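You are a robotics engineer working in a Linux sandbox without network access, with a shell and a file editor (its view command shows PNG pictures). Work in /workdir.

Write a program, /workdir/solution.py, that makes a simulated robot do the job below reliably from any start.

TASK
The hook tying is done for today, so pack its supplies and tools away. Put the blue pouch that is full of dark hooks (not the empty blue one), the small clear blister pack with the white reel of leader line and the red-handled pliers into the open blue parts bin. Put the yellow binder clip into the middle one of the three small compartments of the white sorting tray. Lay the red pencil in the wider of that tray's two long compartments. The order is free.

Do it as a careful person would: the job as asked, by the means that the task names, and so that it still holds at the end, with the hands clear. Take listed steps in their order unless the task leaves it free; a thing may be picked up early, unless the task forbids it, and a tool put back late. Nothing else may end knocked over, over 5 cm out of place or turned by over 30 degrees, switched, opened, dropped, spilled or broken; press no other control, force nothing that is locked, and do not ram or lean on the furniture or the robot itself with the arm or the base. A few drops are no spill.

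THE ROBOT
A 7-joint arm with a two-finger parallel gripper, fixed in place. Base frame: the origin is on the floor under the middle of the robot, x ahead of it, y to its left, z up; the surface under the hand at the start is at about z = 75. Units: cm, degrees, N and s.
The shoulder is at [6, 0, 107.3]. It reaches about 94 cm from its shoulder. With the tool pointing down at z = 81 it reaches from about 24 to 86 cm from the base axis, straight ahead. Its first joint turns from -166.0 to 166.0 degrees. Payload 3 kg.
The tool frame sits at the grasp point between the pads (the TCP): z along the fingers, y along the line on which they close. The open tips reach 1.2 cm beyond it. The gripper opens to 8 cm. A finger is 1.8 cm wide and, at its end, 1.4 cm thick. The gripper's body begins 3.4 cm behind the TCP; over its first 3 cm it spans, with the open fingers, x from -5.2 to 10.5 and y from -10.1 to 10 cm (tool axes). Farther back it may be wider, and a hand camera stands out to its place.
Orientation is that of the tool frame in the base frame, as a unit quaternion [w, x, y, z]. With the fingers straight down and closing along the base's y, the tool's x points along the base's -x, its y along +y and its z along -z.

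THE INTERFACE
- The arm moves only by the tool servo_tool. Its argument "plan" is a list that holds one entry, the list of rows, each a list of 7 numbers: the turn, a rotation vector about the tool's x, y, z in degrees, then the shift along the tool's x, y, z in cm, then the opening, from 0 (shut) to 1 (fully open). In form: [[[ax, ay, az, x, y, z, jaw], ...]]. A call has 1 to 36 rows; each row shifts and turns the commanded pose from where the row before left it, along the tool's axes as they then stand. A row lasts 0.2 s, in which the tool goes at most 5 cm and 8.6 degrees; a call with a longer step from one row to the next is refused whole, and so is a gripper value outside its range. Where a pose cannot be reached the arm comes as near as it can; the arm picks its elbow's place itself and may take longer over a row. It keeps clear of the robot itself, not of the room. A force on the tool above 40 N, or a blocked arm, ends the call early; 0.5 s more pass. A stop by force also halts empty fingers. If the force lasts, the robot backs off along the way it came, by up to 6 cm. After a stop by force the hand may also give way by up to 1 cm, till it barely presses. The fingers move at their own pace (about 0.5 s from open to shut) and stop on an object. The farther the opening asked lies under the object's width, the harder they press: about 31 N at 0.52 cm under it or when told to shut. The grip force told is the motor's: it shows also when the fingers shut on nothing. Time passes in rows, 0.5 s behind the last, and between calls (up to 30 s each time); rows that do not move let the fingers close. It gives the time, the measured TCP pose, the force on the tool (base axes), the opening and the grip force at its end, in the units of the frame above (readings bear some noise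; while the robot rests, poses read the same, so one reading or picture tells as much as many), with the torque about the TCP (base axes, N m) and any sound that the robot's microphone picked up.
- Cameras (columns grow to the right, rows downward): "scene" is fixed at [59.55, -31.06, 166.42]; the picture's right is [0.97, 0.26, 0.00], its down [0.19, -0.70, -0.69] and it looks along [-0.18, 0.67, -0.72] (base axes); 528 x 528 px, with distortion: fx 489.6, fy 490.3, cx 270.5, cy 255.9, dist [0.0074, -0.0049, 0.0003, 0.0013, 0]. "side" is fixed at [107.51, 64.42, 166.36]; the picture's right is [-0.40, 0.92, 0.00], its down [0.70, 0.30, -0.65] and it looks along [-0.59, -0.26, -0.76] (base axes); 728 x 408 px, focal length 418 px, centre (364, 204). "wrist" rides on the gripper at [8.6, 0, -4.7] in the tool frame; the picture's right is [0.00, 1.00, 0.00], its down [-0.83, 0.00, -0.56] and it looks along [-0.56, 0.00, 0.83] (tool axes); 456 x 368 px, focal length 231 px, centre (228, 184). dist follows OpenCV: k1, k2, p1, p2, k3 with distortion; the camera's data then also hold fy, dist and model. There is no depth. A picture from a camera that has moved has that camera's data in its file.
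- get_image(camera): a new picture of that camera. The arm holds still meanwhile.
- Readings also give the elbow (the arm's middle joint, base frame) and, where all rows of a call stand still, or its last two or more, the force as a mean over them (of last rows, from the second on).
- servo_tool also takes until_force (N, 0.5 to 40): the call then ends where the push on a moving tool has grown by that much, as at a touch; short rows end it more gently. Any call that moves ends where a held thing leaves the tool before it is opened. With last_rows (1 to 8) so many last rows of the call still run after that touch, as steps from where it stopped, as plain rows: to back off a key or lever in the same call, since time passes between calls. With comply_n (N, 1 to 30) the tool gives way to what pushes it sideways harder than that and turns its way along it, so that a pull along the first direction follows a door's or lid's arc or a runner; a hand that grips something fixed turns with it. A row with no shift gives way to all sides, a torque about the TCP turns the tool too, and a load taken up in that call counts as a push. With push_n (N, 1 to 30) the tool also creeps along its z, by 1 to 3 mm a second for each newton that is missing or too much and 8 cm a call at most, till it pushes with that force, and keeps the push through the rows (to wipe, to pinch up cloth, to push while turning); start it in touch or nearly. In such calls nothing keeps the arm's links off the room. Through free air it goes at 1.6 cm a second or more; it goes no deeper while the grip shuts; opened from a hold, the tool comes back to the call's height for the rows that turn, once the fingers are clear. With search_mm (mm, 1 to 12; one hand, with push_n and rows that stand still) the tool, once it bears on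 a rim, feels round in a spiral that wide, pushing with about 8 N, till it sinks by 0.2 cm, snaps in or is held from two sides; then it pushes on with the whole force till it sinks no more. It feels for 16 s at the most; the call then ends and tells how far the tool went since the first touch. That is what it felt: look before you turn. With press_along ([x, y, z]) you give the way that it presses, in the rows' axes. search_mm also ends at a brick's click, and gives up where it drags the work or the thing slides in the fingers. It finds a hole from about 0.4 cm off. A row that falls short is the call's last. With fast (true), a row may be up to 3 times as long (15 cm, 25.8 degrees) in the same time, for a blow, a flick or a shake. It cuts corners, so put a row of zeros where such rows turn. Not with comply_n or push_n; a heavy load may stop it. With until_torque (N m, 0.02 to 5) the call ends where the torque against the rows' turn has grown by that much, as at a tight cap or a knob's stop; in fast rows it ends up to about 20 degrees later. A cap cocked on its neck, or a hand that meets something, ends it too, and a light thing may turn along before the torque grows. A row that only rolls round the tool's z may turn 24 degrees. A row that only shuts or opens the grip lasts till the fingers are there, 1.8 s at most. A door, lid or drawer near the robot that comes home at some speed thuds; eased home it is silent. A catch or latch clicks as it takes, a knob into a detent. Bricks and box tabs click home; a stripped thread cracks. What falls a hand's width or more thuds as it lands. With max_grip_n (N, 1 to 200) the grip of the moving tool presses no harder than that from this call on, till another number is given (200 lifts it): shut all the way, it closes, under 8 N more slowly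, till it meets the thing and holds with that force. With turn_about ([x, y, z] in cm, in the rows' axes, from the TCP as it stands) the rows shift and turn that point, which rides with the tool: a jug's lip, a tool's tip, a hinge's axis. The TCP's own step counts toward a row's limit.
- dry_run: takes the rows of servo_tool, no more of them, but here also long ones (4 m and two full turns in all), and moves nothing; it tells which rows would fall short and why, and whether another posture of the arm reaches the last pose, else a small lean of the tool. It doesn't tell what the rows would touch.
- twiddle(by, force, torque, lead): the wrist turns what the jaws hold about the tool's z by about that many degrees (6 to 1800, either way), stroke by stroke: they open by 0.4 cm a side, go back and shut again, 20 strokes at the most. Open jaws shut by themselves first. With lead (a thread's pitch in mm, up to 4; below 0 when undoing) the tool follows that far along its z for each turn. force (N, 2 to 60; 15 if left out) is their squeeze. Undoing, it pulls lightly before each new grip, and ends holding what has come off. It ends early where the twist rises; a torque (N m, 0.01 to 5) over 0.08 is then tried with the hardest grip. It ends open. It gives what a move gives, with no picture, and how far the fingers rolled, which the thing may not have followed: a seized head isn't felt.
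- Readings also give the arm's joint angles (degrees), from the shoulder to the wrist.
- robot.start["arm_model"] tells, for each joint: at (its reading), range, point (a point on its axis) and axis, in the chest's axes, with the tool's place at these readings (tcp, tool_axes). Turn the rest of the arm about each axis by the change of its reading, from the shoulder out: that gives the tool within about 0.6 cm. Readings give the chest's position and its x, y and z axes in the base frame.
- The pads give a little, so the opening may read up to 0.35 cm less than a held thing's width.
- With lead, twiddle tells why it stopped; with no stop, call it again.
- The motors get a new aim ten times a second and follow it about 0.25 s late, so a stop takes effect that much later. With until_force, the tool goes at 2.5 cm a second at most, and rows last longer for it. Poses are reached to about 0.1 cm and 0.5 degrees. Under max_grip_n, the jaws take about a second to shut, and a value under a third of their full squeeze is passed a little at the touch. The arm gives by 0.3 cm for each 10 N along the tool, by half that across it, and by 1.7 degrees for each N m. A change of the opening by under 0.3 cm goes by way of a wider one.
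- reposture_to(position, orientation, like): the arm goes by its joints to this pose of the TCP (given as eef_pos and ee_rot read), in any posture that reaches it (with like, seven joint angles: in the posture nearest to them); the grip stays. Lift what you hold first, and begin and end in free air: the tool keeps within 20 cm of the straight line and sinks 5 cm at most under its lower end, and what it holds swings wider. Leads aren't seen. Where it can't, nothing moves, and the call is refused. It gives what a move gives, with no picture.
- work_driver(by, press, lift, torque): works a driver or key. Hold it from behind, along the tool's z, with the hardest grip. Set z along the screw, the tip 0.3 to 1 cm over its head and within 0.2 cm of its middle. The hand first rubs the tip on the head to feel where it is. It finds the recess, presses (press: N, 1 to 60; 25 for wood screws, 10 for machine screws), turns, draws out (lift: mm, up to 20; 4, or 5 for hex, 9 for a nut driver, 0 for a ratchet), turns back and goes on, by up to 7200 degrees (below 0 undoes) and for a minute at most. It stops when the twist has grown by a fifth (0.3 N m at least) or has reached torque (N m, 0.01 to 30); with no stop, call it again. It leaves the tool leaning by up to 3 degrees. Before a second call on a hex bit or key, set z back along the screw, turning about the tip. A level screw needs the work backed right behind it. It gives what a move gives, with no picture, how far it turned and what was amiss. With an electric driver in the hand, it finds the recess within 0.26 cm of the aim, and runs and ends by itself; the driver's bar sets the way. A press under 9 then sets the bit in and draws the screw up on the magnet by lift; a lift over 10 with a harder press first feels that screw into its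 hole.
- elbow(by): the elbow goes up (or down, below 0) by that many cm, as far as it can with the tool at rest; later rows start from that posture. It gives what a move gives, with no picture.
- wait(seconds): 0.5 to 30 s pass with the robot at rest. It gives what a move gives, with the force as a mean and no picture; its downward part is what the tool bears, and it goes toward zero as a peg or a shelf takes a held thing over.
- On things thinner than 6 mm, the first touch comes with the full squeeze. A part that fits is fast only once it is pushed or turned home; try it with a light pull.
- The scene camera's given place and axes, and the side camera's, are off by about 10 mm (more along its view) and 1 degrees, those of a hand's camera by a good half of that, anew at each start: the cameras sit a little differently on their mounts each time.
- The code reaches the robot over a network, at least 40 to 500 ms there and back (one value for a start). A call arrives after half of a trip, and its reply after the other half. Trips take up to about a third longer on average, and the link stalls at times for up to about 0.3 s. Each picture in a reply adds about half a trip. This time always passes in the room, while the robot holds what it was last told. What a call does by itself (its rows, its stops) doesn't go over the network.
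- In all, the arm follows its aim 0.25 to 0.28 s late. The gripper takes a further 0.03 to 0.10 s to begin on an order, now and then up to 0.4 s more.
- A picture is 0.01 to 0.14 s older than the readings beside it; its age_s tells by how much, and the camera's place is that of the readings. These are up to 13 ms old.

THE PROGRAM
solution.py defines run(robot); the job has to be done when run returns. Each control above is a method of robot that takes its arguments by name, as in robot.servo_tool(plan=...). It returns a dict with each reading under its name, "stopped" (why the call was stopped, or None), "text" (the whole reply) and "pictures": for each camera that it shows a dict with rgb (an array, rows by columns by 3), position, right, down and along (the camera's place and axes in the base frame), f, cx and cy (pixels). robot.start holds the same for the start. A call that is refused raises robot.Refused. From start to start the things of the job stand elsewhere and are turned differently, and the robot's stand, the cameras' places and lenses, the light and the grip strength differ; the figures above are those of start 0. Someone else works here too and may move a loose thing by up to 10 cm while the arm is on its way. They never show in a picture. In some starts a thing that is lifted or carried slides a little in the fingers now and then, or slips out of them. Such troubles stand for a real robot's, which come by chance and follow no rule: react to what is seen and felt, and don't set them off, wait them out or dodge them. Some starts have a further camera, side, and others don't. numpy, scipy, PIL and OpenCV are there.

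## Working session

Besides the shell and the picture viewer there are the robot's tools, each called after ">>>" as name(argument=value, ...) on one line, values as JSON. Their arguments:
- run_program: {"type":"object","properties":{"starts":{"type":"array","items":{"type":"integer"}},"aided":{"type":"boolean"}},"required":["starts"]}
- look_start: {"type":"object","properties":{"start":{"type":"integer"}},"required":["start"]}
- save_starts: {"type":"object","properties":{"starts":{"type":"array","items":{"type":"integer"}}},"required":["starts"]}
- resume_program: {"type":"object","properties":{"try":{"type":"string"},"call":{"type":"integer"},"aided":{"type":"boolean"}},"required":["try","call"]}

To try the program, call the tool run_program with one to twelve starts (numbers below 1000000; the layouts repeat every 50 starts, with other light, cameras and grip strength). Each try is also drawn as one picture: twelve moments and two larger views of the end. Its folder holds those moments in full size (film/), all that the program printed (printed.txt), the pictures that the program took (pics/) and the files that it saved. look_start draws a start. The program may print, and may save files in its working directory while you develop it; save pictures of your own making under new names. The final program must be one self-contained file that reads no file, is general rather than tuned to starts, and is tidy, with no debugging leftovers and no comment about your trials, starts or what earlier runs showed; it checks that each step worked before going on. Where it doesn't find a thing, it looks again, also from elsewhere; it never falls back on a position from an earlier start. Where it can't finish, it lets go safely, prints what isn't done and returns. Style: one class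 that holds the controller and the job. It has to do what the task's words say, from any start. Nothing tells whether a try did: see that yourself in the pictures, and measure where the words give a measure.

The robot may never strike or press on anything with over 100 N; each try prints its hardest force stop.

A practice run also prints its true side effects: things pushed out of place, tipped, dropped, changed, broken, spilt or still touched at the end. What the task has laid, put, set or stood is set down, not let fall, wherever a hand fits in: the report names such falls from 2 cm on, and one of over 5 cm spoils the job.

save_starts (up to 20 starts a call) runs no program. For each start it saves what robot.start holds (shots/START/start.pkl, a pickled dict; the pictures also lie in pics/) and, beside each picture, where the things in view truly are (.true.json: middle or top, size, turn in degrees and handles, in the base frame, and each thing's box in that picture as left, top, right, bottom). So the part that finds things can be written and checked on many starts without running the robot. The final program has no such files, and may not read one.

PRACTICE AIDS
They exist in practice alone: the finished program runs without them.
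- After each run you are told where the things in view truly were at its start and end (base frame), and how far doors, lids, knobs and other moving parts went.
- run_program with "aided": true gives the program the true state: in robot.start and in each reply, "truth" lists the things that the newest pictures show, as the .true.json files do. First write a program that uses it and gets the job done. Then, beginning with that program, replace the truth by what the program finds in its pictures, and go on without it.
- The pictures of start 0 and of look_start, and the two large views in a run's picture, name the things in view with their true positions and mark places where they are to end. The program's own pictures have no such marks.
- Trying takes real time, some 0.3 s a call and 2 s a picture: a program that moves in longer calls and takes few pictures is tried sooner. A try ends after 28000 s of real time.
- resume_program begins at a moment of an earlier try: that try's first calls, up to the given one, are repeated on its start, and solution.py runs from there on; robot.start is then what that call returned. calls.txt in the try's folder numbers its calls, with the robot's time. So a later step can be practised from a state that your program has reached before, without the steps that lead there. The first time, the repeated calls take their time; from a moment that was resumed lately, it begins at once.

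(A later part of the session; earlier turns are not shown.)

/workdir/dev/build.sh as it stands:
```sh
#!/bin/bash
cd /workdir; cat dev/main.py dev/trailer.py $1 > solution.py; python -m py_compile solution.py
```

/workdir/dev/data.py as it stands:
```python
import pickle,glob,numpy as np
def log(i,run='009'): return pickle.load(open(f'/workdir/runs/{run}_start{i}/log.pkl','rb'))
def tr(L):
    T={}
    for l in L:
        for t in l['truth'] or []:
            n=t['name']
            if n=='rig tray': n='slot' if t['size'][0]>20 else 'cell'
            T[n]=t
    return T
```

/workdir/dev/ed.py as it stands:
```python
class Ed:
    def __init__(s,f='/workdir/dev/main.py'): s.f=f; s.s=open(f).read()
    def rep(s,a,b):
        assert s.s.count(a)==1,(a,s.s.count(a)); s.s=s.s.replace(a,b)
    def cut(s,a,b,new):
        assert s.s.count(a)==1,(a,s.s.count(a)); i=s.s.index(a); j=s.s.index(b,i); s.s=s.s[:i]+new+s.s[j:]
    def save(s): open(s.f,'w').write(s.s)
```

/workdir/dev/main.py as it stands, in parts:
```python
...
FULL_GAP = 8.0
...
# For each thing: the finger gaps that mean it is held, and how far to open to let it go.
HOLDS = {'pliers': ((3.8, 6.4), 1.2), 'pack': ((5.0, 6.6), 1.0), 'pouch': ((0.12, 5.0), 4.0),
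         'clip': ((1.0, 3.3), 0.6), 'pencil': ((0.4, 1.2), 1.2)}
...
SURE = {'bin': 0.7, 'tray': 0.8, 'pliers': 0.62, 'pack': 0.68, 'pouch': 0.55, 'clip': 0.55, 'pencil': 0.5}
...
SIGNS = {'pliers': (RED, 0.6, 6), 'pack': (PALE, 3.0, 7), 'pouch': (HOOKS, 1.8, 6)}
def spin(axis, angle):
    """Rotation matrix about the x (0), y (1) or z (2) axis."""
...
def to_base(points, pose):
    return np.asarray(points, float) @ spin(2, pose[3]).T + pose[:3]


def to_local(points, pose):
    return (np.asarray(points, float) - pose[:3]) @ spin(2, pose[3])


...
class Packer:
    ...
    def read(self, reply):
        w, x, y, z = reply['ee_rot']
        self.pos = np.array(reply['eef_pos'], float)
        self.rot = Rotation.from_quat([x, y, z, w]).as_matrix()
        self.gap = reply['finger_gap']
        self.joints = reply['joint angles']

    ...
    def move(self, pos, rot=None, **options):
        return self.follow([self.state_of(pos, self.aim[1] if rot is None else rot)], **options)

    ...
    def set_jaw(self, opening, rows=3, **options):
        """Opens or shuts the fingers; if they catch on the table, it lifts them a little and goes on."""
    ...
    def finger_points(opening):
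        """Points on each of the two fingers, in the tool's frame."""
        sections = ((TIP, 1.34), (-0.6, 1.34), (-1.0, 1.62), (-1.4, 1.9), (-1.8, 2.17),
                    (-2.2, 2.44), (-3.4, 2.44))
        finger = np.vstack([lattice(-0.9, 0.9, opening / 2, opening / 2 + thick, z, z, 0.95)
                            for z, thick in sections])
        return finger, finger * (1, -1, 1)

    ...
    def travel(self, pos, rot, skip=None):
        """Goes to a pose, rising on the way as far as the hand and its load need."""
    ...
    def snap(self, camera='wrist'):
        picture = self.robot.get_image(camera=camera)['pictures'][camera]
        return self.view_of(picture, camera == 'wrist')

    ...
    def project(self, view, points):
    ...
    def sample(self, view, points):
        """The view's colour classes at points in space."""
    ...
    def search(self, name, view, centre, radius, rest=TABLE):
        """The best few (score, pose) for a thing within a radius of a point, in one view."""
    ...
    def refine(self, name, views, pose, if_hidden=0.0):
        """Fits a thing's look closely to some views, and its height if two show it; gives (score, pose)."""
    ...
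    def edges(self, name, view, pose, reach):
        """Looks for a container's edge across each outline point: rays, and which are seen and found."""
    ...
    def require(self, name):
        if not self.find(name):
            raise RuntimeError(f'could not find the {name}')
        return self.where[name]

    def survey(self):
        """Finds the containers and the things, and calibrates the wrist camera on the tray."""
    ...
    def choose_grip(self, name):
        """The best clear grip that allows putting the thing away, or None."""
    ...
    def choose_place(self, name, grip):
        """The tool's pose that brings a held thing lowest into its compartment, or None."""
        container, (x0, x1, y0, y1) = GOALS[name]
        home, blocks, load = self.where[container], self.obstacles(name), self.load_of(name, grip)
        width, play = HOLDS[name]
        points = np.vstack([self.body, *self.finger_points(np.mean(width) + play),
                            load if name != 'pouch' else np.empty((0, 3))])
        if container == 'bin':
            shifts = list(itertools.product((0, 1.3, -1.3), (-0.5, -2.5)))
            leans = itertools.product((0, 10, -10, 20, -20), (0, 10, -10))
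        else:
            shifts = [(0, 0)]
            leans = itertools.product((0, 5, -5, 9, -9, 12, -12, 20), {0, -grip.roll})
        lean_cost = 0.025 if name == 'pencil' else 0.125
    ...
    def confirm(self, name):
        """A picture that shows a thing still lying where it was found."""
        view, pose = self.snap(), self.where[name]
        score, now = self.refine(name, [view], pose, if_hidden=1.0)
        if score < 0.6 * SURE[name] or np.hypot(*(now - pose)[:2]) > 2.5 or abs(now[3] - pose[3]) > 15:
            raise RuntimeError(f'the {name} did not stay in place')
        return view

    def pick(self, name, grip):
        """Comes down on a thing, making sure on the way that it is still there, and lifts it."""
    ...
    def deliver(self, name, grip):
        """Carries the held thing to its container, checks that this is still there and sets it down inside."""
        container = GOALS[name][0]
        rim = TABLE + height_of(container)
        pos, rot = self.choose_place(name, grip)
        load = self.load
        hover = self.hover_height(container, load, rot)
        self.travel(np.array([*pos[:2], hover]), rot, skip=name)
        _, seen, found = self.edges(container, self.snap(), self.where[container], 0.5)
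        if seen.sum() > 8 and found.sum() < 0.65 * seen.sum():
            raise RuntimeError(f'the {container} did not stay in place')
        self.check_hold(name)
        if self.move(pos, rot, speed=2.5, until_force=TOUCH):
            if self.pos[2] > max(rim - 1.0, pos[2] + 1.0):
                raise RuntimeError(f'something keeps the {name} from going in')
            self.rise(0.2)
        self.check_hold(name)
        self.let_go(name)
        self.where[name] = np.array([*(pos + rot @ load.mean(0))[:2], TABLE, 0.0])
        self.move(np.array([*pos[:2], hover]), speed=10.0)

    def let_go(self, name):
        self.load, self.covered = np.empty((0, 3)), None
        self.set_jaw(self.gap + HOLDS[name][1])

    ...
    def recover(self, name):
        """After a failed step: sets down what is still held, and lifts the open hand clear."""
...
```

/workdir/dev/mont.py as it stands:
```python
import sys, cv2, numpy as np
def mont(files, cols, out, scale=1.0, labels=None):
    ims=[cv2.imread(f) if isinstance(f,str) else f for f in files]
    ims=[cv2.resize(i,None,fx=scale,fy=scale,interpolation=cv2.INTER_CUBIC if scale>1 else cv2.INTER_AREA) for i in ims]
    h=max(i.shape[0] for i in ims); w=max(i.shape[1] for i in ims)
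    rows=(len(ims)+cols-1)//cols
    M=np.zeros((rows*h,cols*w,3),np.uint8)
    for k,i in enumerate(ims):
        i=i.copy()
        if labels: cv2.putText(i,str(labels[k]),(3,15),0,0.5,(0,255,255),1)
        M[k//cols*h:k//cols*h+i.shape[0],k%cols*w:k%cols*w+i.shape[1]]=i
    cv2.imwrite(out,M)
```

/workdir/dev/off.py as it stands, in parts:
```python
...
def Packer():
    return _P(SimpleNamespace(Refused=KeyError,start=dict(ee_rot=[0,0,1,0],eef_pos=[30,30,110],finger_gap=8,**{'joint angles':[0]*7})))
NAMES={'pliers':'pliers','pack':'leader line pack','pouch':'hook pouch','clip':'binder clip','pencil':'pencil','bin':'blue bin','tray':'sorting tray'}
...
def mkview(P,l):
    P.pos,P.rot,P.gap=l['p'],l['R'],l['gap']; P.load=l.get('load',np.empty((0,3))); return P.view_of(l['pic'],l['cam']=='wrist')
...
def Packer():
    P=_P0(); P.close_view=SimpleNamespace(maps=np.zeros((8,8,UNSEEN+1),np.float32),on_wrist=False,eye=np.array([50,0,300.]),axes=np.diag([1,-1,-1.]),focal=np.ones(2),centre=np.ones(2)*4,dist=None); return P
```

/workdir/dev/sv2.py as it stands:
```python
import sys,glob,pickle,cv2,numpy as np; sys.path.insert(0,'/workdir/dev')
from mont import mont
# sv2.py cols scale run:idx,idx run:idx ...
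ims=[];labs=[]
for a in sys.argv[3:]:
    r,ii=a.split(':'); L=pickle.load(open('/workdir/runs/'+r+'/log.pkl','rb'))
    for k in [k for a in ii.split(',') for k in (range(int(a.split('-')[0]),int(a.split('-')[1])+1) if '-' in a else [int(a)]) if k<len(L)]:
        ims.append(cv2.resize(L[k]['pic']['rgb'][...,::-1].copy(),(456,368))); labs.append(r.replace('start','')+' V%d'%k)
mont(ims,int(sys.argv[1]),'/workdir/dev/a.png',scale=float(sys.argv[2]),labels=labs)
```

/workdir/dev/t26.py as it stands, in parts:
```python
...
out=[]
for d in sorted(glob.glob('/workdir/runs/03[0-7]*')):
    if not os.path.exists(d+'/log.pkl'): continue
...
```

View /workdir/dev/a.png

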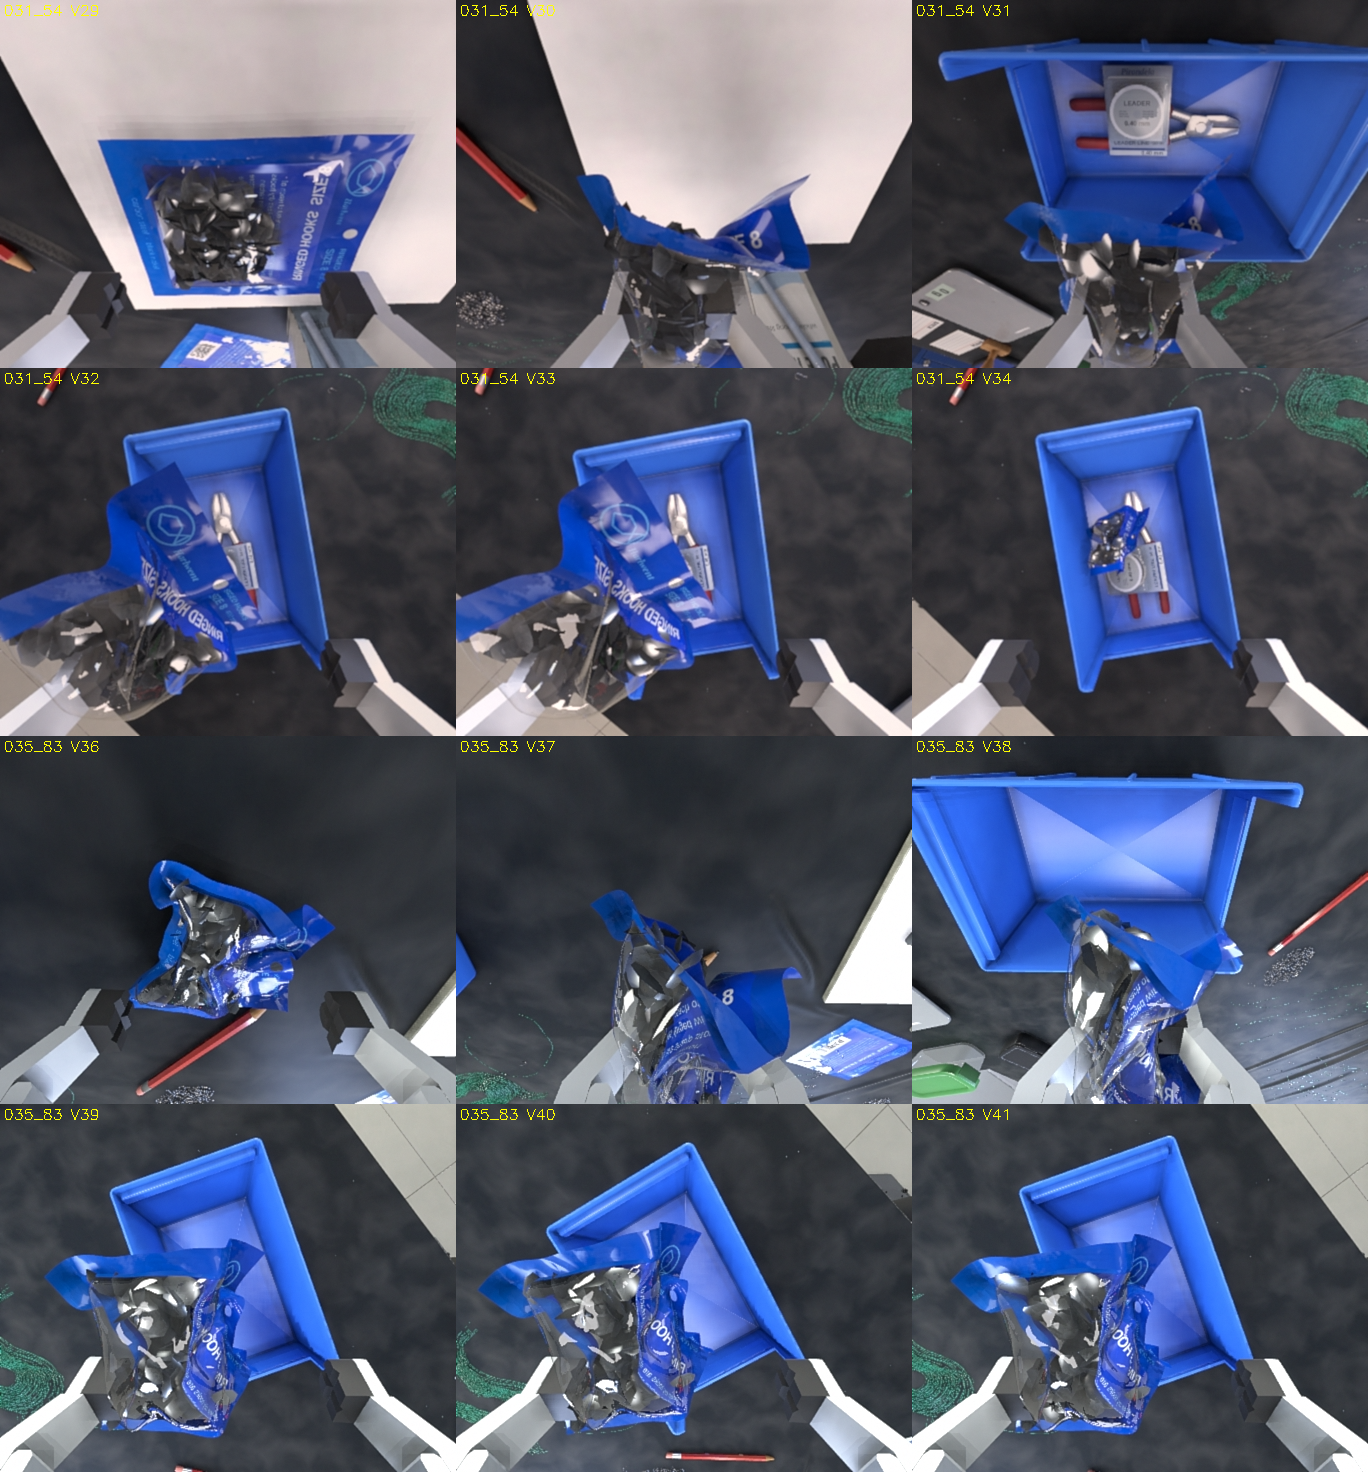

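```bash
cd /workdir; echo "runs with a pouch delivery:"; grep -l 'deliver(pouch' runs/*/trace.txt | wc -l; grep -c 'shows_inside(pouch.*False' runs/*/trace.txt | grep -v ':0'; echo; for f in $(grep -l 'deliver(pouch' runs/0[23]*/trace.txt); do awk -v f=$f '/> deliver\(pouch/{n=0;s=""; on=1} on&&/#[0-9]+ t/{match($0,/ g[0-9.]+/); s=s substr($0,RSTART,RLENGTH)} on&&/> lies_in_place\(pouch/{print substr(f,6,12), s; on=0}' $f; done | awk '{printf "%s %s %s %s | ", $1,$2,$3,$4; if(NR%4==0) print ""}'
```

```text
runs with a pouch delivery:
104
runs/020_start18/trace.txt:6
runs/026_start81/trace.txt:6
runs/027_start26/trace.txt:9
runs/029_start17/trace.txt:1
runs/029_start20/trace.txt:1
runs/031_start54/trace.txt:2
runs/032_start68/trace.txt:7
runs/035_start63/trace.txt:1
runs/035_start83/trace.txt:6
runs/037_start71/trace.txt:6
runs/037_start82/trace.txt:6

020_start15/ g0.33 g0.32 g4.31 | 020_start16/ g0.90 g0.91 g4.90 | 020_start17/ g0.83 g0.82 g4.80 | 020_start19/ g1.02 g1.02 g5.02 | 
020_start20/ g1.03 g0.75 g4.73 | 020_start21/ g0.96 g0.95 g4.95 | 020_start22/ g1.12 g1.11 g5.11 | 020_start23/ g0.76 g0.76 g4.76 | 
020_start24/ g0.93 g0.87 g4.84 | 022_start25/ g1.11 g1.11 g5.12 | 022_start26/ g1.01 g1.02 g4.99 | 022_start27/ g1.11 g0.74 g4.74 | 
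022_start28/ g0.99 g0.99 g4.96 | 022_start29/ g0.43 g0.43 g4.46 | 022_start30/ g1.59 g1.47 g5.45 | 022_start31/ g0.99 g1.00 g5.00 | 
022_start32/ g1.29 g1.29 g5.27 | 022_start33/ g0.97 g0.96 g4.97 | 022_start34/ g1.29 g1.28 g5.28 | 025_start17/ g1.69 g1.43 g5.43 | 
025_start20/ g1.33 g1.27 g5.31 | 025_start30/ g1.15 g1.08 g5.07 | 025_start31/ g1.60 g1.44 g5.44 | 025_start32/ g2.13 g2.06 g6.06 | 
025_start33/ g2.16 g2.16 g6.16 | 026_start17/ g1.31 g1.27 g5.30 | 026_start31/ g1.52 g1.52 g5.52 | 026_start67/ g1.20 g1.03 g5.04 | 
026_start70/ g1.57 g1.59 g5.59 | 026_start78/ g1.50 g1.15 g5.09 | 026_start81/ g0.00 g0.00 g4.01 | 027_start23/ g1.50 g1.52 g5.52 | 
027_start26/ g1.38 g1.38 g5.34 | 027_start3/t g1.65 g1.64 g5.66 | 027_start8/t g0.73 g0.72 g4.71 | 028_start12/ g1.50 g1.44 g1.03 | 
028_start23/ g1.43 g1.43 g5.45 | 028_start3/t g1.68 g1.68 g5.68 | 028_start30/ g1.66 g1.63 g1.60 | 029_start17/ g1.68 g1.63 g5.62 | 
029_start20/ g1.68 g1.07 g5.07 | 029_start24/ g0.84 g0.84 g4.85 | 029_start30/ g1.78 g1.69 g5.72 | 029_start31/ g1.15 g1.15 g5.13 | 
029_start80/ g1.51 g1.52 g5.49 | 031_start51/ g1.30 g1.29 g5.33 | 031_start52/ g1.56 g1.55 g5.54 | 031_start54/ g1.36 g0.84 g4.80 | 
031_start55/ g1.26 g1.25 g5.26 | 031_start56/ g1.91 g1.53 g1.46 | 031_start57/ g1.32 g1.32 g5.33 | 031_start59/ g1.61 g1.57 g5.55 | 
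031_start60/ g0.63 g0.63 g4.64 | 032_start61/ g1.64 g1.64 g5.62 | 032_start62/ g1.46 g0.77 g4.78 | 032_start63/ g1.16 g0.73 g4.70 | 
032_start64/ g1.31 g1.31 g5.25 | 032_start65/ g2.01 g1.95 g5.95 | 032_start66/ g2.28 g2.28 g6.28 | 032_start68/ g1.57 g1.53 g5.55 | 
032_start69/ g1.56 g1.56 g5.59 | 033_start130 g1.20 g1.20 g5.19 | 033_start63/ g1.14 g1.15 g5.17 | 033_start71/ g1.91 g1.87 g5.83 | 
033_start72/ g1.12 g1.12 g5.15 | 033_start73/ g1.69 g1.68 g5.71 | 033_start75/ g1.26 g1.04 g5.03 | 033_start76/ g0.81 g0.81 g4.83 | 
033_start77/ g1.01 g1.01 g4.99 | 033_start79/ g1.07 g1.06 g5.08 | 033_start82/ g0.80 g0.80 g4.80 | 033_start83/ g0.76 g0.76 g4.77 | 
033_start84/ g0.81 g0.78 g4.81 | 035_start130 g1.54 g1.38 g5.39 | 035_start63/ g0.71 g0.74 g4.73 | 035_start72/ g1.02 g0.97 g4.95 | 
035_start82/ g2.12 g2.05 g6.05 | 035_start83/ g1.42 g1.38 g5.39 | 035_start84/ g1.65 g1.64 g5.67 | 037_start71/ g1.05 g1.03 g5.01 | 
037_start76/ g1.49 g1.48 g5.46 | 037_start79/ g1.58 g1.51 g5.50 | 037_start82/ g1.75 g1.73 g5.72 | 037_start83/ g0.49 g0.49 g4.49 | 
037_start84/ g2.93 g2.49 g6.47 | 
```

```bash
cd /workdir; A=""; for r in 020_start18 026_start81 027_start26 029_start17 029_start20 035_start63; do v=$(grep -m1 'shows_inside(pouch.*False' runs/$r/trace.txt | sed 's/.*,V\([0-9]*\)).*/\1/'); A="$A $r:$((v-1)),$v"; done; echo $A; python dev/sv2.py 4 0.75 $A
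```

```text
020_start18:35,36 026_start81:82,83 027_start26:55,56 029_start17:33,34 029_start20:31,32 035_start63:42,43
```

View /workdir/dev/a.png

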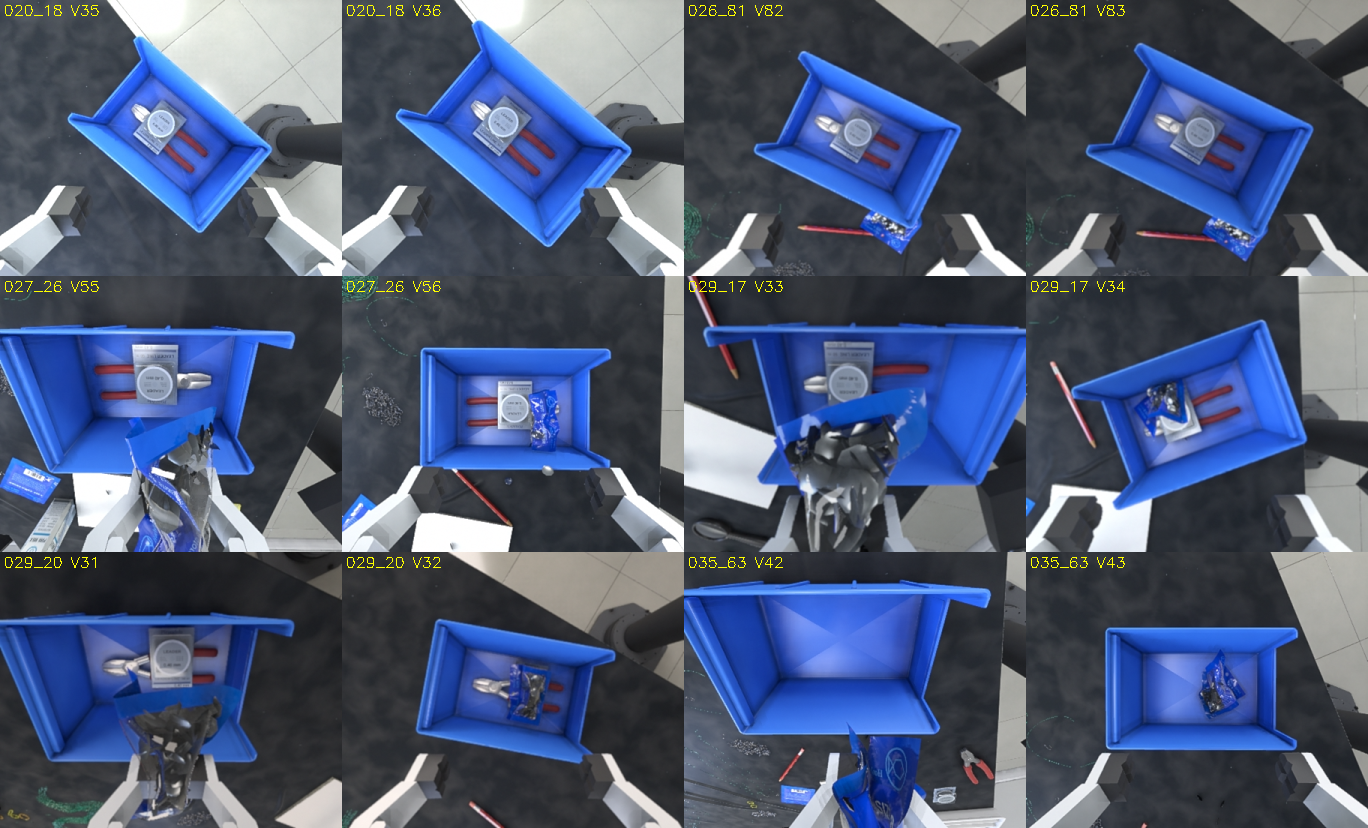

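```bash
cd /workdir; cat > dev/x17.py <<'EOF'

# ---- experiment: provoke the pouch snagging on a finger
def _pz(P):
    P.snap()
    T = {t.get('name', t.get('thing')): t for t in P.robot.last['truth']} if isinstance(P.robot.last['truth'], list) else P.robot.last['truth']
    t = T.get('hook pouch')
    return None if t is None else np.array(t.get('centre', t.get('middle')))
def _fz(P, s=2.0):
    return P.robot.wait(seconds=s)['ft_force']
def MAIN(P):
    global PRESS, GENTLE
    P.survey()
    home = P.where['pouch'][:2].copy()
    for k in range(9):
        PRESS, GENTLE = ((4.0, 5.0), (10.0, 5.0), (10.0, 200.0))[min(k, 1 + k % 2)]
        try:
            P.require('pouch')
            grip = P.choose_grip('pouch')
            P.tried['pouch'] = [SimpleNamespace(x=0, heading=-1, twist=0, blocked=False)]
            P.pick('pouch', grip)
            rot = P.aim[1]
            top = np.array([*home, 93.0])
            P.travel(top, rot, skip='pouch')
            f1 = _fz(P)
            P.move(np.array([*home, 81.0]), speed=5.0)
            g = P.gap
            P.let_go('pouch')
            P.move(top, speed=10.0)
            f2 = _fz(P)
            z = _pz(P)
            print(k, 'gap %.2f' % g, 'F', f1[2], f2[2], 'pouch', z)
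            if z is not None and z[2] > 82:
                for how in ('down', 'open', 'shut', 'turn', 'slide', 'jiggle', 'deep'):
                    low = np.array([*home, 81.0 if how != 'deep' else 78.5])
                    P.move(low, speed=8.0)
                    if how == 'open': P.set_jaw(8.0)
                    if how == 'shut': P.set_jaw(0.0, max_grip_n=5.0); P.set_jaw(8.0)
                    if how == 'turn':
                        for a in (20, -20, 20, -20, 0): P.move(low, spin(2, a) @ rot)
                    if how in ('slide', 'deep'):
                        for a in (3, -3, 3, -3, 0): P.move(low + rot[:, 1] * a)
                    if how == 'jiggle':
                        P.robot.servo_tool(plan=[[[0, 0, 0, 0, 0, d, 1.0] for d in (-3.5, 3.5) * 6]])
                    P.move(top, rot, speed=10.0)
                    z = _pz(P); print('   ', how, z)
                    if z is None or z[2] < 82: break
            P.where['pouch'][:2] = home
        except P.troubles as e:
            print(k, 'trouble', e); P.recover('pouch')
EOF
dev/build.sh dev/x17.py; python - <<'EOF'
import pickle
L=pickle.load(open('/workdir/runs/037_start84/log.pkl','rb'))
T=L[-1]['truth']; print(type(T), [t for t in T if 'pouch' in str(t)][:1])
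EOF
```

```text
<class 'list'> [{'name': 'hook pouch', 'centre': [69.1, 10.5, 77.2], 'corners': [[72.0, 13.1, 75.8], [66.4, 13.0, 77.1], [64.8, 7.4, 76.4], [70.1, 5.9, 75.6]], 'top_z': 79.2}]
```

>>> run_program(starts=[54,83,63,72], aided=true)

```text
start 54: the program ran to its end; ended at 574 s after 266 calls; force stops 3, the hardest at 40 N; side effects: none; picture: runs/038_start54/film.png
truly, at the start (base frame, cm): hook pouch middle [57.5, 53.2, 76.0]; blue bin top [84.1, 9.0, 75.4], turned 9.0 degrees; leader line pack middle [42.4, 42.7, 76.0], turned -82.0 degrees; binder clip middle [34.0, 26.1, 75.4], turned 135.0 degrees; rig tray top [17.6, 60.5, 75.4], turned 127.0 degrees; pliers middle [54.1, 15.9, 75.8], turned -19.0 degrees; pencil middle [62.4, 37.4, 75.5], turned 57.0 degrees; rig tray top [12.9, 56.9, 75.4], turned 127.0 degrees; clip jaw middle [34.7, 25.4, 75.9], turned to -0.0 degrees (shut 0.0, open 24.0)
truly, at the end (base frame, cm): hook pouch middle [57.4, 52.1, 78.0]; blue bin top [84.1, 9.0, 75.4], turned 9.0 degrees; leader line pack middle [42.4, 42.7, 76.0], turned -82.0 degrees; binder clip middle [34.0, 26.1, 75.4], turned 135.0 degrees; rig tray top [17.6, 60.5, 75.4], turned 127.0 degrees; pliers middle [54.1, 15.9, 75.8], turned -19.0 degrees; pencil middle [62.4, 37.4, 75.5], turned 57.0 degrees; rig tray top [12.9, 56.9, 75.4], turned 127.0 degrees; parts bin middle [84.1, 9.0, 81.2], turned 9.0 degrees
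truly, parts that move: clip jaw turns from 0 (shut) to 24 (open) degrees: -0 at the start, -0 to -0 on the way, -0 at the end; hook box lid turns from 0 (shut) to 160 (open) degrees: -0 at the start, -0 to -0 on the way, -0 at the end
0 gap 1.55 F -0.7 0.6 pouch [57.6 53.1 76.7]
1 gap 1.43 F 0.5 0.0 pouch [58.2 51.9 77.6]
2 gap 1.43 F -0.4 -0.2 pouch [57.8 53.5 77.9]
3 gap 0.62 F -0.1 -0.2 pouch [57.4 52.1 78. ]
4 trouble could not find the pouch
5 trouble could not find the pouch
Trouble: the arm fell short
6 trouble the arm fell short
Trouble: the arm fell short
7 trouble could not find the pouch
8 trouble could not find the pouch

start 83: the program ran to its end; ended at 526 s after 236 calls; force stops 4, the hardest at 40 N; side effects: none; picture: runs/038_start83/film.png
truly, at the start (base frame, cm): hook pouch middle [54.0, 56.8, 76.0]; blue bin top [79.8, 14.0, 75.4], turned -152.0 degrees; leader line pack middle [42.8, 43.9, 76.0], turned 20.0 degrees; binder clip middle [23.9, 42.9, 75.4], turned -109.0 degrees; rig tray top [16.3, 54.6, 75.4], turned 48.0 degrees; pliers middle [34.8, 30.0, 75.8], turned -19.0 degrees; pencil middle [74.7, 41.6, 75.4], turned 176.0 degrees; rig tray top [11.8, 58.6, 75.4], turned 48.0 degrees
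truly, at the end (base frame, cm): hook pouch middle [55.8, 55.9, 77.4]; blue bin top [79.8, 14.0, 75.4], turned -152.0 degrees; leader line pack middle [42.8, 43.9, 76.0], turned 20.0 degrees; rig tray top [16.3, 54.6, 75.4], turned 48.0 degrees; pliers middle [34.8, 30.0, 75.8], turned -19.0 degrees; pencil middle [74.7, 41.6, 75.4], turned 176.0 degrees; rig tray top [11.8, 58.6, 75.4], turned 48.0 degrees; milk carton middle [58.9, 67.5, 81.2], turned 40.0 degrees; foam board middle [49.2, 59.2, 75.3], turned -48.0 degrees; empty pouch middle [68.8, 66.2, 75.2]; clip jaw middle [24.3, 43.9, 75.9], turned to -0.0 degrees (shut 0.0, open 24.0); magnifying glass middle [33.2, 75.7, 75.9], turned 35.0 degrees; hook rig middle [86.2, 56.0, 75.0]; hook rig middle [86.8, 58.1, 75.0]
truly, parts that move: clip jaw turns from 0 (shut) to 24 (open) degrees: -0 at the start, -0 to -0 on the way, -0 at the end
0 gap 0.67 F -0.4 0.2 pouch [55.1 56.1 77.5]
1 trouble no proper hold on the pouch
2 gap 1.31 F 0.2 0.4 pouch [53.9 56.7 77.2]
3 gap 0.33 F -0.2 0.3 pouch [55.2 54.1 77.5]
4 gap 1.07 F -0.4 0.7 pouch [54.6 57.3 77.8]
5 gap 0.17 F 0.1 -0.2 pouch [54.2 54.9 77.9]
6 gap 1.04 F 0.0 -0.2 pouch [56.3 55.2 91.1]
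    down [58.5 53.7 78. ]
7 gap 0.65 F 0.0 -0.8 pouch [55.1 54.6 93.5]
    down [54.9 54.7 93.8]
    open [55.8 55.9 77.4]
8 trouble could not find the pouch

start 63: the program ran to its end; ended at 646 s after 309 calls; force stops 4, the hardest at 40 N; side effects: none; picture: runs/038_start63/film.png
truly, at the start (base frame, cm): hook pouch middle [57.5, 53.2, 76.0]; blue bin top [75.9, 9.6, 75.4], turned -68.0 degrees; leader line pack middle [29.6, 44.7, 76.0], turned -147.0 degrees; binder clip middle [44.8, 46.1, 75.4], turned 159.0 degrees; rig tray top [11.1, 61.3, 75.4], turned -147.0 degrees; pliers middle [33.0, 27.4, 75.8], turned -30.0 degrees; pencil middle [77.4, 46.4, 75.4], turned 79.0 degrees; rig tray top [14.3, 56.3, 75.4], turned -147.0 degrees; sorting tray middle [13.2, 58.1, 76.7], turned -147.0 degrees; clip jaw middle [45.7, 45.7, 75.9], turned to -0.0 degrees (shut 0.0, open 24.0)
truly, at the end (base frame, cm): hook pouch middle [60.1, 52.2, 77.7]; blue bin top [75.9, 9.6, 75.4], turned -68.0 degrees; leader line pack middle [29.6, 44.7, 76.0], turned -147.0 degrees; binder clip middle [44.8, 46.1, 75.4], turned 159.0 degrees; rig tray top [11.1, 61.3, 75.4], turned -147.0 degrees; pliers middle [33.0, 27.4, 75.8], turned -30.0 degrees; pencil middle [77.4, 46.4, 75.4], turned 79.0 degrees; rig tray top [14.3, 56.3, 75.4], turned -147.0 degrees; milk carton middle [62.4, 64.0, 81.2], turned 40.0 degrees; foam board middle [55.1, 53.9, 75.3], turned -54.0 degrees; clip jaw middle [45.7, 45.7, 75.9], turned to -0.0 degrees (shut 0.0, open 24.0); empty pouch middle [72.4, 62.7, 75.2]; magnifying glass middle [36.8, 72.1, 75.9], turned 35.0 degrees; hook rig middle [89.7, 52.4, 75.0]; hook rig middle [90.3, 54.6, 75.0];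 rubber band middle [86.1, 73.4, 75.1]
truly, parts that move: clip jaw turns from 0 (shut) to 24 (open) degrees: -0 at the start, -0 to -0 on the way, -0 at the end
0 gap 1.20 F -0.7 -0.7 pouch [57.7 52.5 76.6]
1 gap 1.09 F 0.0 -0.2 pouch [57.3 53.5 77.2]
2 gap 0.94 F 0.2 0.3 pouch [58.8 51.5 77.9]
3 gap 0.61 F 0.3 -0.1 pouch [56.9 50.7 78. ]
4 gap 1.07 F 0.3 -0.4 pouch [58.3 51.4 78. ]
5 gap 0.28 F -0.9 -0.1 pouch [57.4 52.9 77.9]
6 gap 1.23 F -0.1 -0.8 pouch [59.1 51.3 92.7]
    down [59.1 51.2 92.5]
    open [60.7 51.1 77.9]
7 gap 0.24 F -1.6 0.1 pouch [59.3 51.6 92.7]
    down [59.3 51.5 92.6]
    open [60.5 50.1 92.5]
    shut [60.5 50.1 92.3]
    turn [60.4 50.2 92.2]
    slide [60.4 50.1 92.1]
    jiggle [60.4 50.1 92.1]
    deep [60.3 50.5 92.1]
8 gap 2.13 F -0.1 -0.4 pouch [60.1 52.2 77.7]

start 72: the program ran to its end; ended at 433 s after 221 calls; force stops 4, the hardest at 40 N; side effects: none; picture: runs/038_start72/film.png
truly, at the start (base frame, cm): hook pouch middle [54.0, 56.8, 76.0]; leader line pack middle [29.1, 45.3, 76.0], turned 23.0 degrees; binder clip middle [39.9, 42.7, 75.4], turned -30.0 degrees; rig tray top [8.0, 58.9, 75.4], turned -96.0 degrees; pliers middle [47.1, 24.1, 75.8], turned 62.0 degrees; pencil middle [68.3, 46.1, 75.5], turned 13.0 degrees; rig tray top [13.9, 58.3, 75.4], turned -96.0 degrees; clip jaw middle [39.0, 43.2, 75.9], turned to -0.0 degrees (shut 0.0, open 24.0); parts bin middle [69.8, 14.0, 81.2], turned 31.0 degrees
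truly, at the end (base frame, cm): hook pouch middle [53.9, 57.0, 77.4]; leader line pack middle [29.1, 45.3, 76.0], turned 23.0 degrees; binder clip middle [39.9, 42.7, 75.4], turned -30.0 degrees; rig tray top [8.0, 58.9, 75.4], turned -96.0 degrees; pliers middle [47.1, 24.1, 75.8], turned 62.0 degrees; pencil middle [68.3, 46.1, 75.5], turned 13.0 degrees; rig tray top [13.9, 58.3, 75.4], turned -96.0 degrees; milk carton middle [58.9, 67.5, 81.2], turned 40.0 degrees; foam board middle [51.5, 57.9, 75.3], turned -54.0 degrees; empty pouch middle [68.8, 66.2, 75.2]; clip jaw middle [39.0, 43.2, 75.9], turned to -0.0 degrees (shut 0.0, open 24.0); magnifying glass middle [33.2, 75.7, 75.9], turned 35.0 degrees; hook rig middle [93.7, 63.4, 75.0]
truly, parts that move: clip jaw turns from 0 (shut) to 24 (open) degrees: -0 at the start, -0 to -0 on the way, -0 at the end
0 gap 1.64 F 0.3 -0.2 pouch [54.1 56.5 76.9]
1 gap 0.71 F -0.3 1.2 pouch [53.2 54.9 76.8]
2 gap 1.39 F 0.3 -1.1 pouch [52.  54.  76.7]
3 gap 0.78 F -0.8 -0.2 pouch [52.3 54.7 77.2]
4 gap 1.40 F -0.8 -0.3 pouch [54.4 54.9 77.4]
5 gap 0.72 F -0.9 0.6 pouch [53.1 56.7 77.2]
6 gap 1.68 F -1.0 0.4 pouch [53.3 56.7 77.2]
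7 gap 0.94 F -0.3 -0.1 pouch [52.8 53.9 77.3]
8 gap 1.43 F -0.4 -0.3 pouch [53.9 57.  77.4]
```

```bash
cd /workdir; export OMP_NUM_THREADS=1 OPENBLAS_NUM_THREADS=1; sed -i "s#runs/03\[0-7\]\*#runs/0[23][0-9]*#; s#for d in sorted(glob.glob(\(.*\))):#for d in sorted(glob.glob(\1)):\n    if int(os.path.basename(d)[:3])<25: continue#" dev/t26.py; sed -i 's/^sel=.*//; s/^mont(.*//' dev/t26.py; python dev/t26.py; cat > dev/t29.py <<'EOF'
exec(open('/workdir/dev/off.py').read())
P=Packer()
out=pickle.load(open('/workdir/dev/binv.pkl','rb'))
D=[]
for o in out:
    l=o['l']; P.mount=l['mount']; P.where={'bin':o['home']}; v=mkview(P,l)
    T={t['name']:t for t in l['truth']}
    if o['run'] in('035_83','031_54') and o['res']=='False' and o['V']<45: continue
    p=T.get('hook pouch'); inside=p is not None and (np.abs(to_local(np.array(p['centre']),o['home'])[:2])<(7,11)).all()
    if o['name']=='pouch' and p is None and o['res']=='True': inside=True
    u,w=np.meshgrid(np.arange(-6.8,6.8,0.2),np.arange(-11,11,0.2))
    pts=to_base(np.dstack([u,w,np.full(u.shape,2.0)]),o['home'])
    fl=P.sample(v,pts)
    px=P.project(v,pts).astype(np.float32)
    rgb=l['pic']['rgb'].astype(np.float32)
    top,low=rgb.max(2),rgb.min(2); neutral=(low>90)&(top<245)&(top<1.4*low)
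    if neutral.sum()>300: rgb/=np.median(rgb[neutral]/rgb[neutral].mean(1,keepdims=True),0)
    im=cv2.remap(rgb,px[...,0],px[...,1],cv2.INTER_LINEAR)
    D.append(dict(run=o['run'],name=o['name'],V=o['V'],inside=inside,fl=fl,im=im,res=o['res']))
pickle.dump(D,open('/workdir/dev/binf.pkl','wb'))
print(len(D),sum(d['inside'] for d in D))
EOF
python dev/t29.py; cat > dev/t30.py <<'EOF'
import pickle,cv2,numpy as np,itertools
RED, YELLOW, BLUE, FILM, LIGHT, PALE, SOLID, GREY, THIN, HOOKS, UNSEEN = range(11)
D=pickle.load(open('/workdir/dev/binf.pkl','rb'))
u,w=np.meshgrid(np.arange(-6.8,6.8,0.2),np.arange(-11,11,0.2))
ramp=lambda v,a,b: np.clip((v-a)/(b-a),0,1)
pos=np.array([d['inside'] for d in D])
def area(m,wd):
    disc=cv2.getStructuringElement(cv2.MORPH_ELLIPSE,(round(wd/.2),)*2)
    return cv2.morphologyEx(m.astype(np.float32),cv2.MORPH_OPEN,disc).sum()*.04
def rep(k,v):
    v=np.array(v); best=min(((v[pos]<=t).sum()+(v[~pos]>t).sum(),t) for t in np.unique(v))
    return (best[0],k,'t %.1f fn %d fp %d'%(best[1],(v[pos]<=best[1]).sum(),(v[~pos]>best[1]).sum()),np.round(np.percentile(v[pos],[0,5,25]),1),np.round(np.percentile(v[~pos],[90,97,100]),1))
R=[rep('hooks',[area(d['fl'][...,HOOKS],1.8) for d in D])]
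for mx,my in ((6.8,11),(6.0,10),(5.4,9.2)):
  inner=(np.abs(u)<=mx)&(np.abs(w)<=my)
  for wd in (1.0,1.4,1.8,2.4):
    for th in (0.5,0.6,0.7):
        v=[];v2=[];v3=[]
        for d in D:
            r=d['im'][...,0]; m=ramp(-r/np.median(r),-th-.1,-th+.1)*inner
            v.append(area(np.maximum(m,d['fl'][...,HOOKS]),wd))
            g=d['fl'][...,GREY]; m=ramp(-g/np.median(g),-th-.1,-th+.1)*inner*(1-d['fl'][...,RED])
            v2.append(area(np.maximum(m,d['fl'][...,HOOKS]),wd))
        R+= [rep(('r',mx,wd,th),v),rep(('grey',mx,wd,th),v2)]
    for th in (0.1,0.2,0.3):
        v=[area(np.maximum(ramp(cv2.blur(d['fl'][...,THIN],(7,7)),th/2,th*1.5)*d['fl'][...,BLUE]*inner,d['fl'][...,HOOKS]),wd) for d in D]
        R.append(rep(('thin',mx,wd,th),v))
print(*R[0])
for r in sorted(R,key=lambda r:r[0])[:12]: print(*r)
EOF
python dev/t30.py
```

```text
Counter({('pouch', 'True'): 61, ('pliers', 'True'): 54, ('pack', 'True'): 53, ('pouch', 'False'): 45, ('pack', 'False'): 6, ('pliers', 'False'): 3})
217 96
16 hooks t 3.1 fn 11 fp 5 [0.  0.  4.5] [ 1.7  3.2 11.1]
1 ('r', 5.4, 1.0, 0.6) t 18.1 fn 1 fp 0 [17.7 20.6 25.8] [ 9.7 13.  18.1]
1 ('r', 5.4, 1.0, 0.7) t 24.4 fn 1 fp 0 [23.1 27.9 32.9] [17.3 21.3 24.4]
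1 ('thin', 5.4, 1.4, 0.1) t 14.6 fn 0 fp 1 [14.7 20.4 31.9] [ 4.7  9.6 15.3]
2 ('thin', 6.0, 1.4, 0.1) t 13.4 fn 0 fp 2 [14.8 21.  33.3] [ 5.  10.1 15.5]
2 ('r', 5.4, 1.0, 0.5) t 10.6 fn 0 fp 2 [10.7 14.8 20.6] [ 5.4  9.8 17. ]
2 ('thin', 5.4, 1.0, 0.1) t 19.4 fn 0 fp 2 [20.5 26.6 37.3] [ 9.4 17.8 28.6]
2 ('thin', 5.4, 1.8, 0.1) t 7.3 fn 0 fp 2 [ 7.8 13.5 26.4] [ 2.6  6.2 11.5]
2 ('thin', 5.4, 2.4, 0.1) t 3.1 fn 0 fp 2 [ 4.1  5.9 17.4] [0.6 2.1 8.3]
3 ('thin', 6.0, 1.0, 0.1) t 18.1 fn 0 fp 3 [20.6 26.9 39.1] [10.  18.  29.2]
3 ('thin', 6.0, 1.8, 0.1) t 6.2 fn 0 fp 3 [ 7.8 13.5 26.6] [ 2.6  6.2 11.7]
3 ('thin', 6.0, 2.4, 0.1) t 3.1 fn 0 fp 3 [ 4.1  6.  17.4] [0.7 2.6 8.7]
3 ('thin', 5.4, 2.4, 0.2) t 1.1 fn 0 fp 3 [2.  2.5 8.3] [0.2 1.  8.2]
```

```bash
cd /workdir; export OMP_NUM_THREADS=1 OPENBLAS_NUM_THREADS=1; cat > dev/e33.py <<'EOF'
from ed import Ed
e=Ed()
e.rep("THIN, HOOKS, UNSEEN = range(11)","THIN, HOOKS, CRINKLED, UNSEEN = range(12)")
e.rep("'pouch': (HOOKS, 1.8, 6)}","'pouch': (CRINKLED, 1.4, 14)}")
e.rep("""        maps[..., HOOKS] = (ramp(cv2.blur(maps[..., THIN], (11, 11)), 0.15, 0.35)
                            * ramp(cv2.blur(dark, (11, 11)), 0.1, 0.35))
""","""        grain = cv2.blur(maps[..., THIN], (11, 11))
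        maps[..., HOOKS] = ramp(grain, 0.15, 0.35) * ramp(cv2.blur(dark, (11, 11)), 0.1, 0.35)
        maps[..., CRINKLED] = np.maximum(maps[..., HOOKS], ramp(grain, 0.05, 0.15) * maps[..., BLUE])
""")
e.rep("np.meshgrid(np.arange(x0, x1, 0.2), np.arange(y0, y1, 0.2))","np.meshgrid(np.arange(x0 + 1, x1 - 1, 0.2), np.arange(y0 + 1, y1 - 1, 0.2))")
e.save()
EOF
cd dev; python e33.py; cat > t31.py <<'EOF'
exec(open('/workdir/dev/off.py').read())
P=Packer()
out=pickle.load(open('/workdir/dev/binv.pkl','rb'))
R={n:([],[]) for n in SIGNS}
for o in out:
    l=o['l']; P.mount=l['mount']; P.where={'bin':o['home']}; v=mkview(P,l)
    T={t['name']:t for t in l['truth']}
    if o['run'] in('035_83','031_54') and o['res']=='False' and o['V']<45: continue
    for n in SIGNS:
        p=T.get(NAMES[n]); inside=p is not None and (np.abs(to_local(np.array(p['centre']),o['home'])[:2])<(7,11)).all()
        if o['name']==n and p is None and o['res']=='True': inside=True
        if list(SIGNS).index(n)<list(SIGNS).index(o['name']): continue
        colour,width,area=SIGNS[n]
        u,w=np.meshgrid(np.arange(-5.8,5.8,0.2),np.arange(-10,10,0.2))
        fl=P.sample(v,to_base(np.dstack([u,w,np.full(u.shape,2.0)]),o['home']))
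        disc=cv2.getStructuringElement(cv2.MORPH_ELLIPSE,(round(width/.2),)*2)
        R[n][int(inside)].append((round(float(cv2.morphologyEx(fl[...,colour].copy(),cv2.MORPH_OPEN,disc).sum()*.04),1),o['run']))
for n in R: print(n,SIGNS[n][2],'neg',sorted(R[n][0])[-5:],'pos',sorted(R[n][1])[:6])
EOF
python t31.py
```

```text
pliers 6 neg [(0.0, '025_31'), (0.0, '025_31'), (0.0, '025_31')] pos [(9.8, '032_68'), (10.7, '027_8'), (11.0, '032_65'), (12.2, '025_30'), (12.8, '029_20'), (13.0, '029_30')]
pack 7 neg [(0.0, '033_79'), (0.0, '033_82'), (0.0, '033_83'), (0.0, '033_84'), (0.6, '033_71')] pos [(0.0, '025_31'), (7.1, '026_31'), (8.9, '031_59'), (11.0, '028_3'), (11.0, '032_65'), (11.9, '026_67')]
pouch 14 neg [(11.8, '033_73'), (13.1, '032_65'), (14.9, '033_72'), (16.2, '031_52'), (16.5, '031_59')] pos [(17.2, '032_68'), (17.3, '032_68'), (19.6, '032_68'), (21.5, '029_17'), (21.6, '032_68'), (22.2, '032_68')]
```

```bash
cd /workdir; cat > dev/e34.py <<'EOF'
from ed import Ed
e=Ed()
e.rep("(CRINKLED, 1.4, 14)","(CRINKLED, 1.4, 16)")
e.rep("'pouch': ((0.12, 5.0), 4.0),","'pouch': ((0.12, 5.0), FULL_GAP),")
e.rep("self.finger_points(np.mean(width) + play),","self.finger_points(min(np.mean(width) + play, FULL_GAP)),")
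e.rep("""        _, seen, found = self.edges(container, self.snap(), self.where[container], 0.5)
        if seen.sum() > 8 and found.sum() < 0.65 * seen.sum():
""","""        if self.rim_in_view(container) < 0.65:
""")
e.rep("""        self.move(np.array([*pos[:2], hover]), speed=10.0)

""","""        low = self.aim[0]
        self.move(np.array([*pos[:2], hover]), speed=10.0)
        if name == 'pouch':
            self.shed(low)

    def rim_in_view(self, container):
        \"\"\"The share of a container's rim that a new picture shows where it should be.\"\"\"
        _, seen, found = self.edges(container, self.snap(), self.where[container], 0.5)
        return found.sum() / seen.sum() if seen.sum() > 8 else 1.0

    def shed(self, low):
        \"\"\"While the pouch clings to a finger and so hides the bin's rim, dips and works the fingers.\"\"\"
        high = self.aim[0]
        for _ in range(4):
            if self.rim_in_view('bin') > 0.9:
                return
            self.move(low + (0, 0, 0.5), speed=6.0)
            self.set_jaw(3.0)
            self.set_jaw(FULL_GAP)
            self.move(high, speed=10.0)

""")
e.rep("""        score, now = self.refine(name, [view], pose, if_hidden=1.0)
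        if score < 0.6 * SURE[name] or np.hypot(*(now - pose)[:2]) > 2.5 or abs(now[3] - pose[3]) > 15:
""","""        score, now = self.refine(name, [view], pose, if_hidden=1.0)
        if score < 0.6 * SURE[name] or np.hypot(*(now - pose)[:2]) > 2.5 or abs(now[3] - pose[3]) > 15:
""")
e.save()
EOF
cd dev; python e34.py; export OMP_NUM_THREADS=1 OPENBLAS_NUM_THREADS=1; cat > t32.py <<'EOF'
exec(open('/workdir/dev/off.py').read())
import glob,re
P=Packer()
for d in sorted(glob.glob('/workdir/runs/03[57]*')):
    L=pickle.load(open(d+'/log.pkl','rb')); s=''
    n=0
    for t in open(d+'/trace.txt'):
        m=re.search(r'match\(pouch,V(\d+),.*= \(([\d.]+),\[(.*)\]',t)
        if m: V=int(m.group(1))
        if '> pick(pouch' in t:
            n+=1
            if n==1: continue
            for k in (V+1,V+2):
                l=L[k]
                if l['p'][2]>90: continue
                P.mount=l['mount']; P.where=dict(l['where']); P.crumpled=True; v=mkview(P,l); pose=P.where['pouch']
                sc,now=P.refine('pouch',[v],pose,1.0)
                s+=' %s%.2f/%.1f/%.0f'%('|' if k==V+1 else '',sc,np.hypot(*(now-pose)[:2]),now[3]-pose[3])
    print(d[-11:],s)
EOF
python t32.py
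```

```text
35_start130  |0.97/1.4/4 0.84/2.7/-12 |1.02/0.8/4 0.86/0.5/-1 |0.95/0.3/4 0.74/0.4/8
035_start63  |1.08/1.1/6 1.13/4.7/-1 |1.04/1.1/-4 1.16/0.5/-2 |1.00/0.4/4 0.85/0.5/3 |1.15/0.6/5 0.86/1.1/9
035_start72  |1.21/1.4/5 1.29/3.8/2 |1.15/0.7/4 0.89/0.7/10 |1.02/0.3/1 0.72/0.3/2
035_start82  |0.99/1.2/4 1.11/3.4/-8 |0.63/0.0/5 0.61/0.3/4 |0.86/0.4/0 0.78/0.1/3
035_start83  |0.94/1.2/4 1.17/4.6/20 |0.88/0.7/6 0.75/0.2/1 |0.98/0.6/6 0.87/0.6/9
035_start84  |1.12/0.7/-2 1.03/5.3/43 |1.01/1.0/2 0.84/0.4/1 |0.85/0.5/0 1.10/1.2/6
037_start71  |0.89/0.9/10 0.79/2.5/30 |0.85/1.8/1 1.11/0.1/2 |1.14/0.7/5 1.17/0.5/-2
037_start76  |1.13/0.7/-0 1.11/1.1/3 |1.18/1.1/8 1.12/0.8/4 |1.11/0.1/3 1.10/0.3/1
037_start79  |1.00/1.6/9 1.19/4.6/-11 |0.96/1.3/8 0.91/0.8/-2 |1.05/0.2/-0 0.98/0.7/5
037_start82  |1.11/0.1/2 1.35/3.9/-10 |0.90/0.5/0 0.89/0.8/-2 |1.37/1.3/8 1.19/2.2/-25 |1.38/0.5/-3 1.49/6.2/-28 |1.38/0.6/-2 1.17/1.4/-19 |1.38/1.0/2 1.16/0.5/-3
037_start83  |1.14/1.1/3 1.14/4.3/-7 |1.13/1.3/4 1.03/0.7/0 |1.18/0.7/-0 1.00/1.0/2
037_start84  |0.81/0.1/1 0.89/4.0/-3 |0.89/0.1/4 0.82/0.3/-0 |0.71/0.3/6 0.68/0.2/1
```

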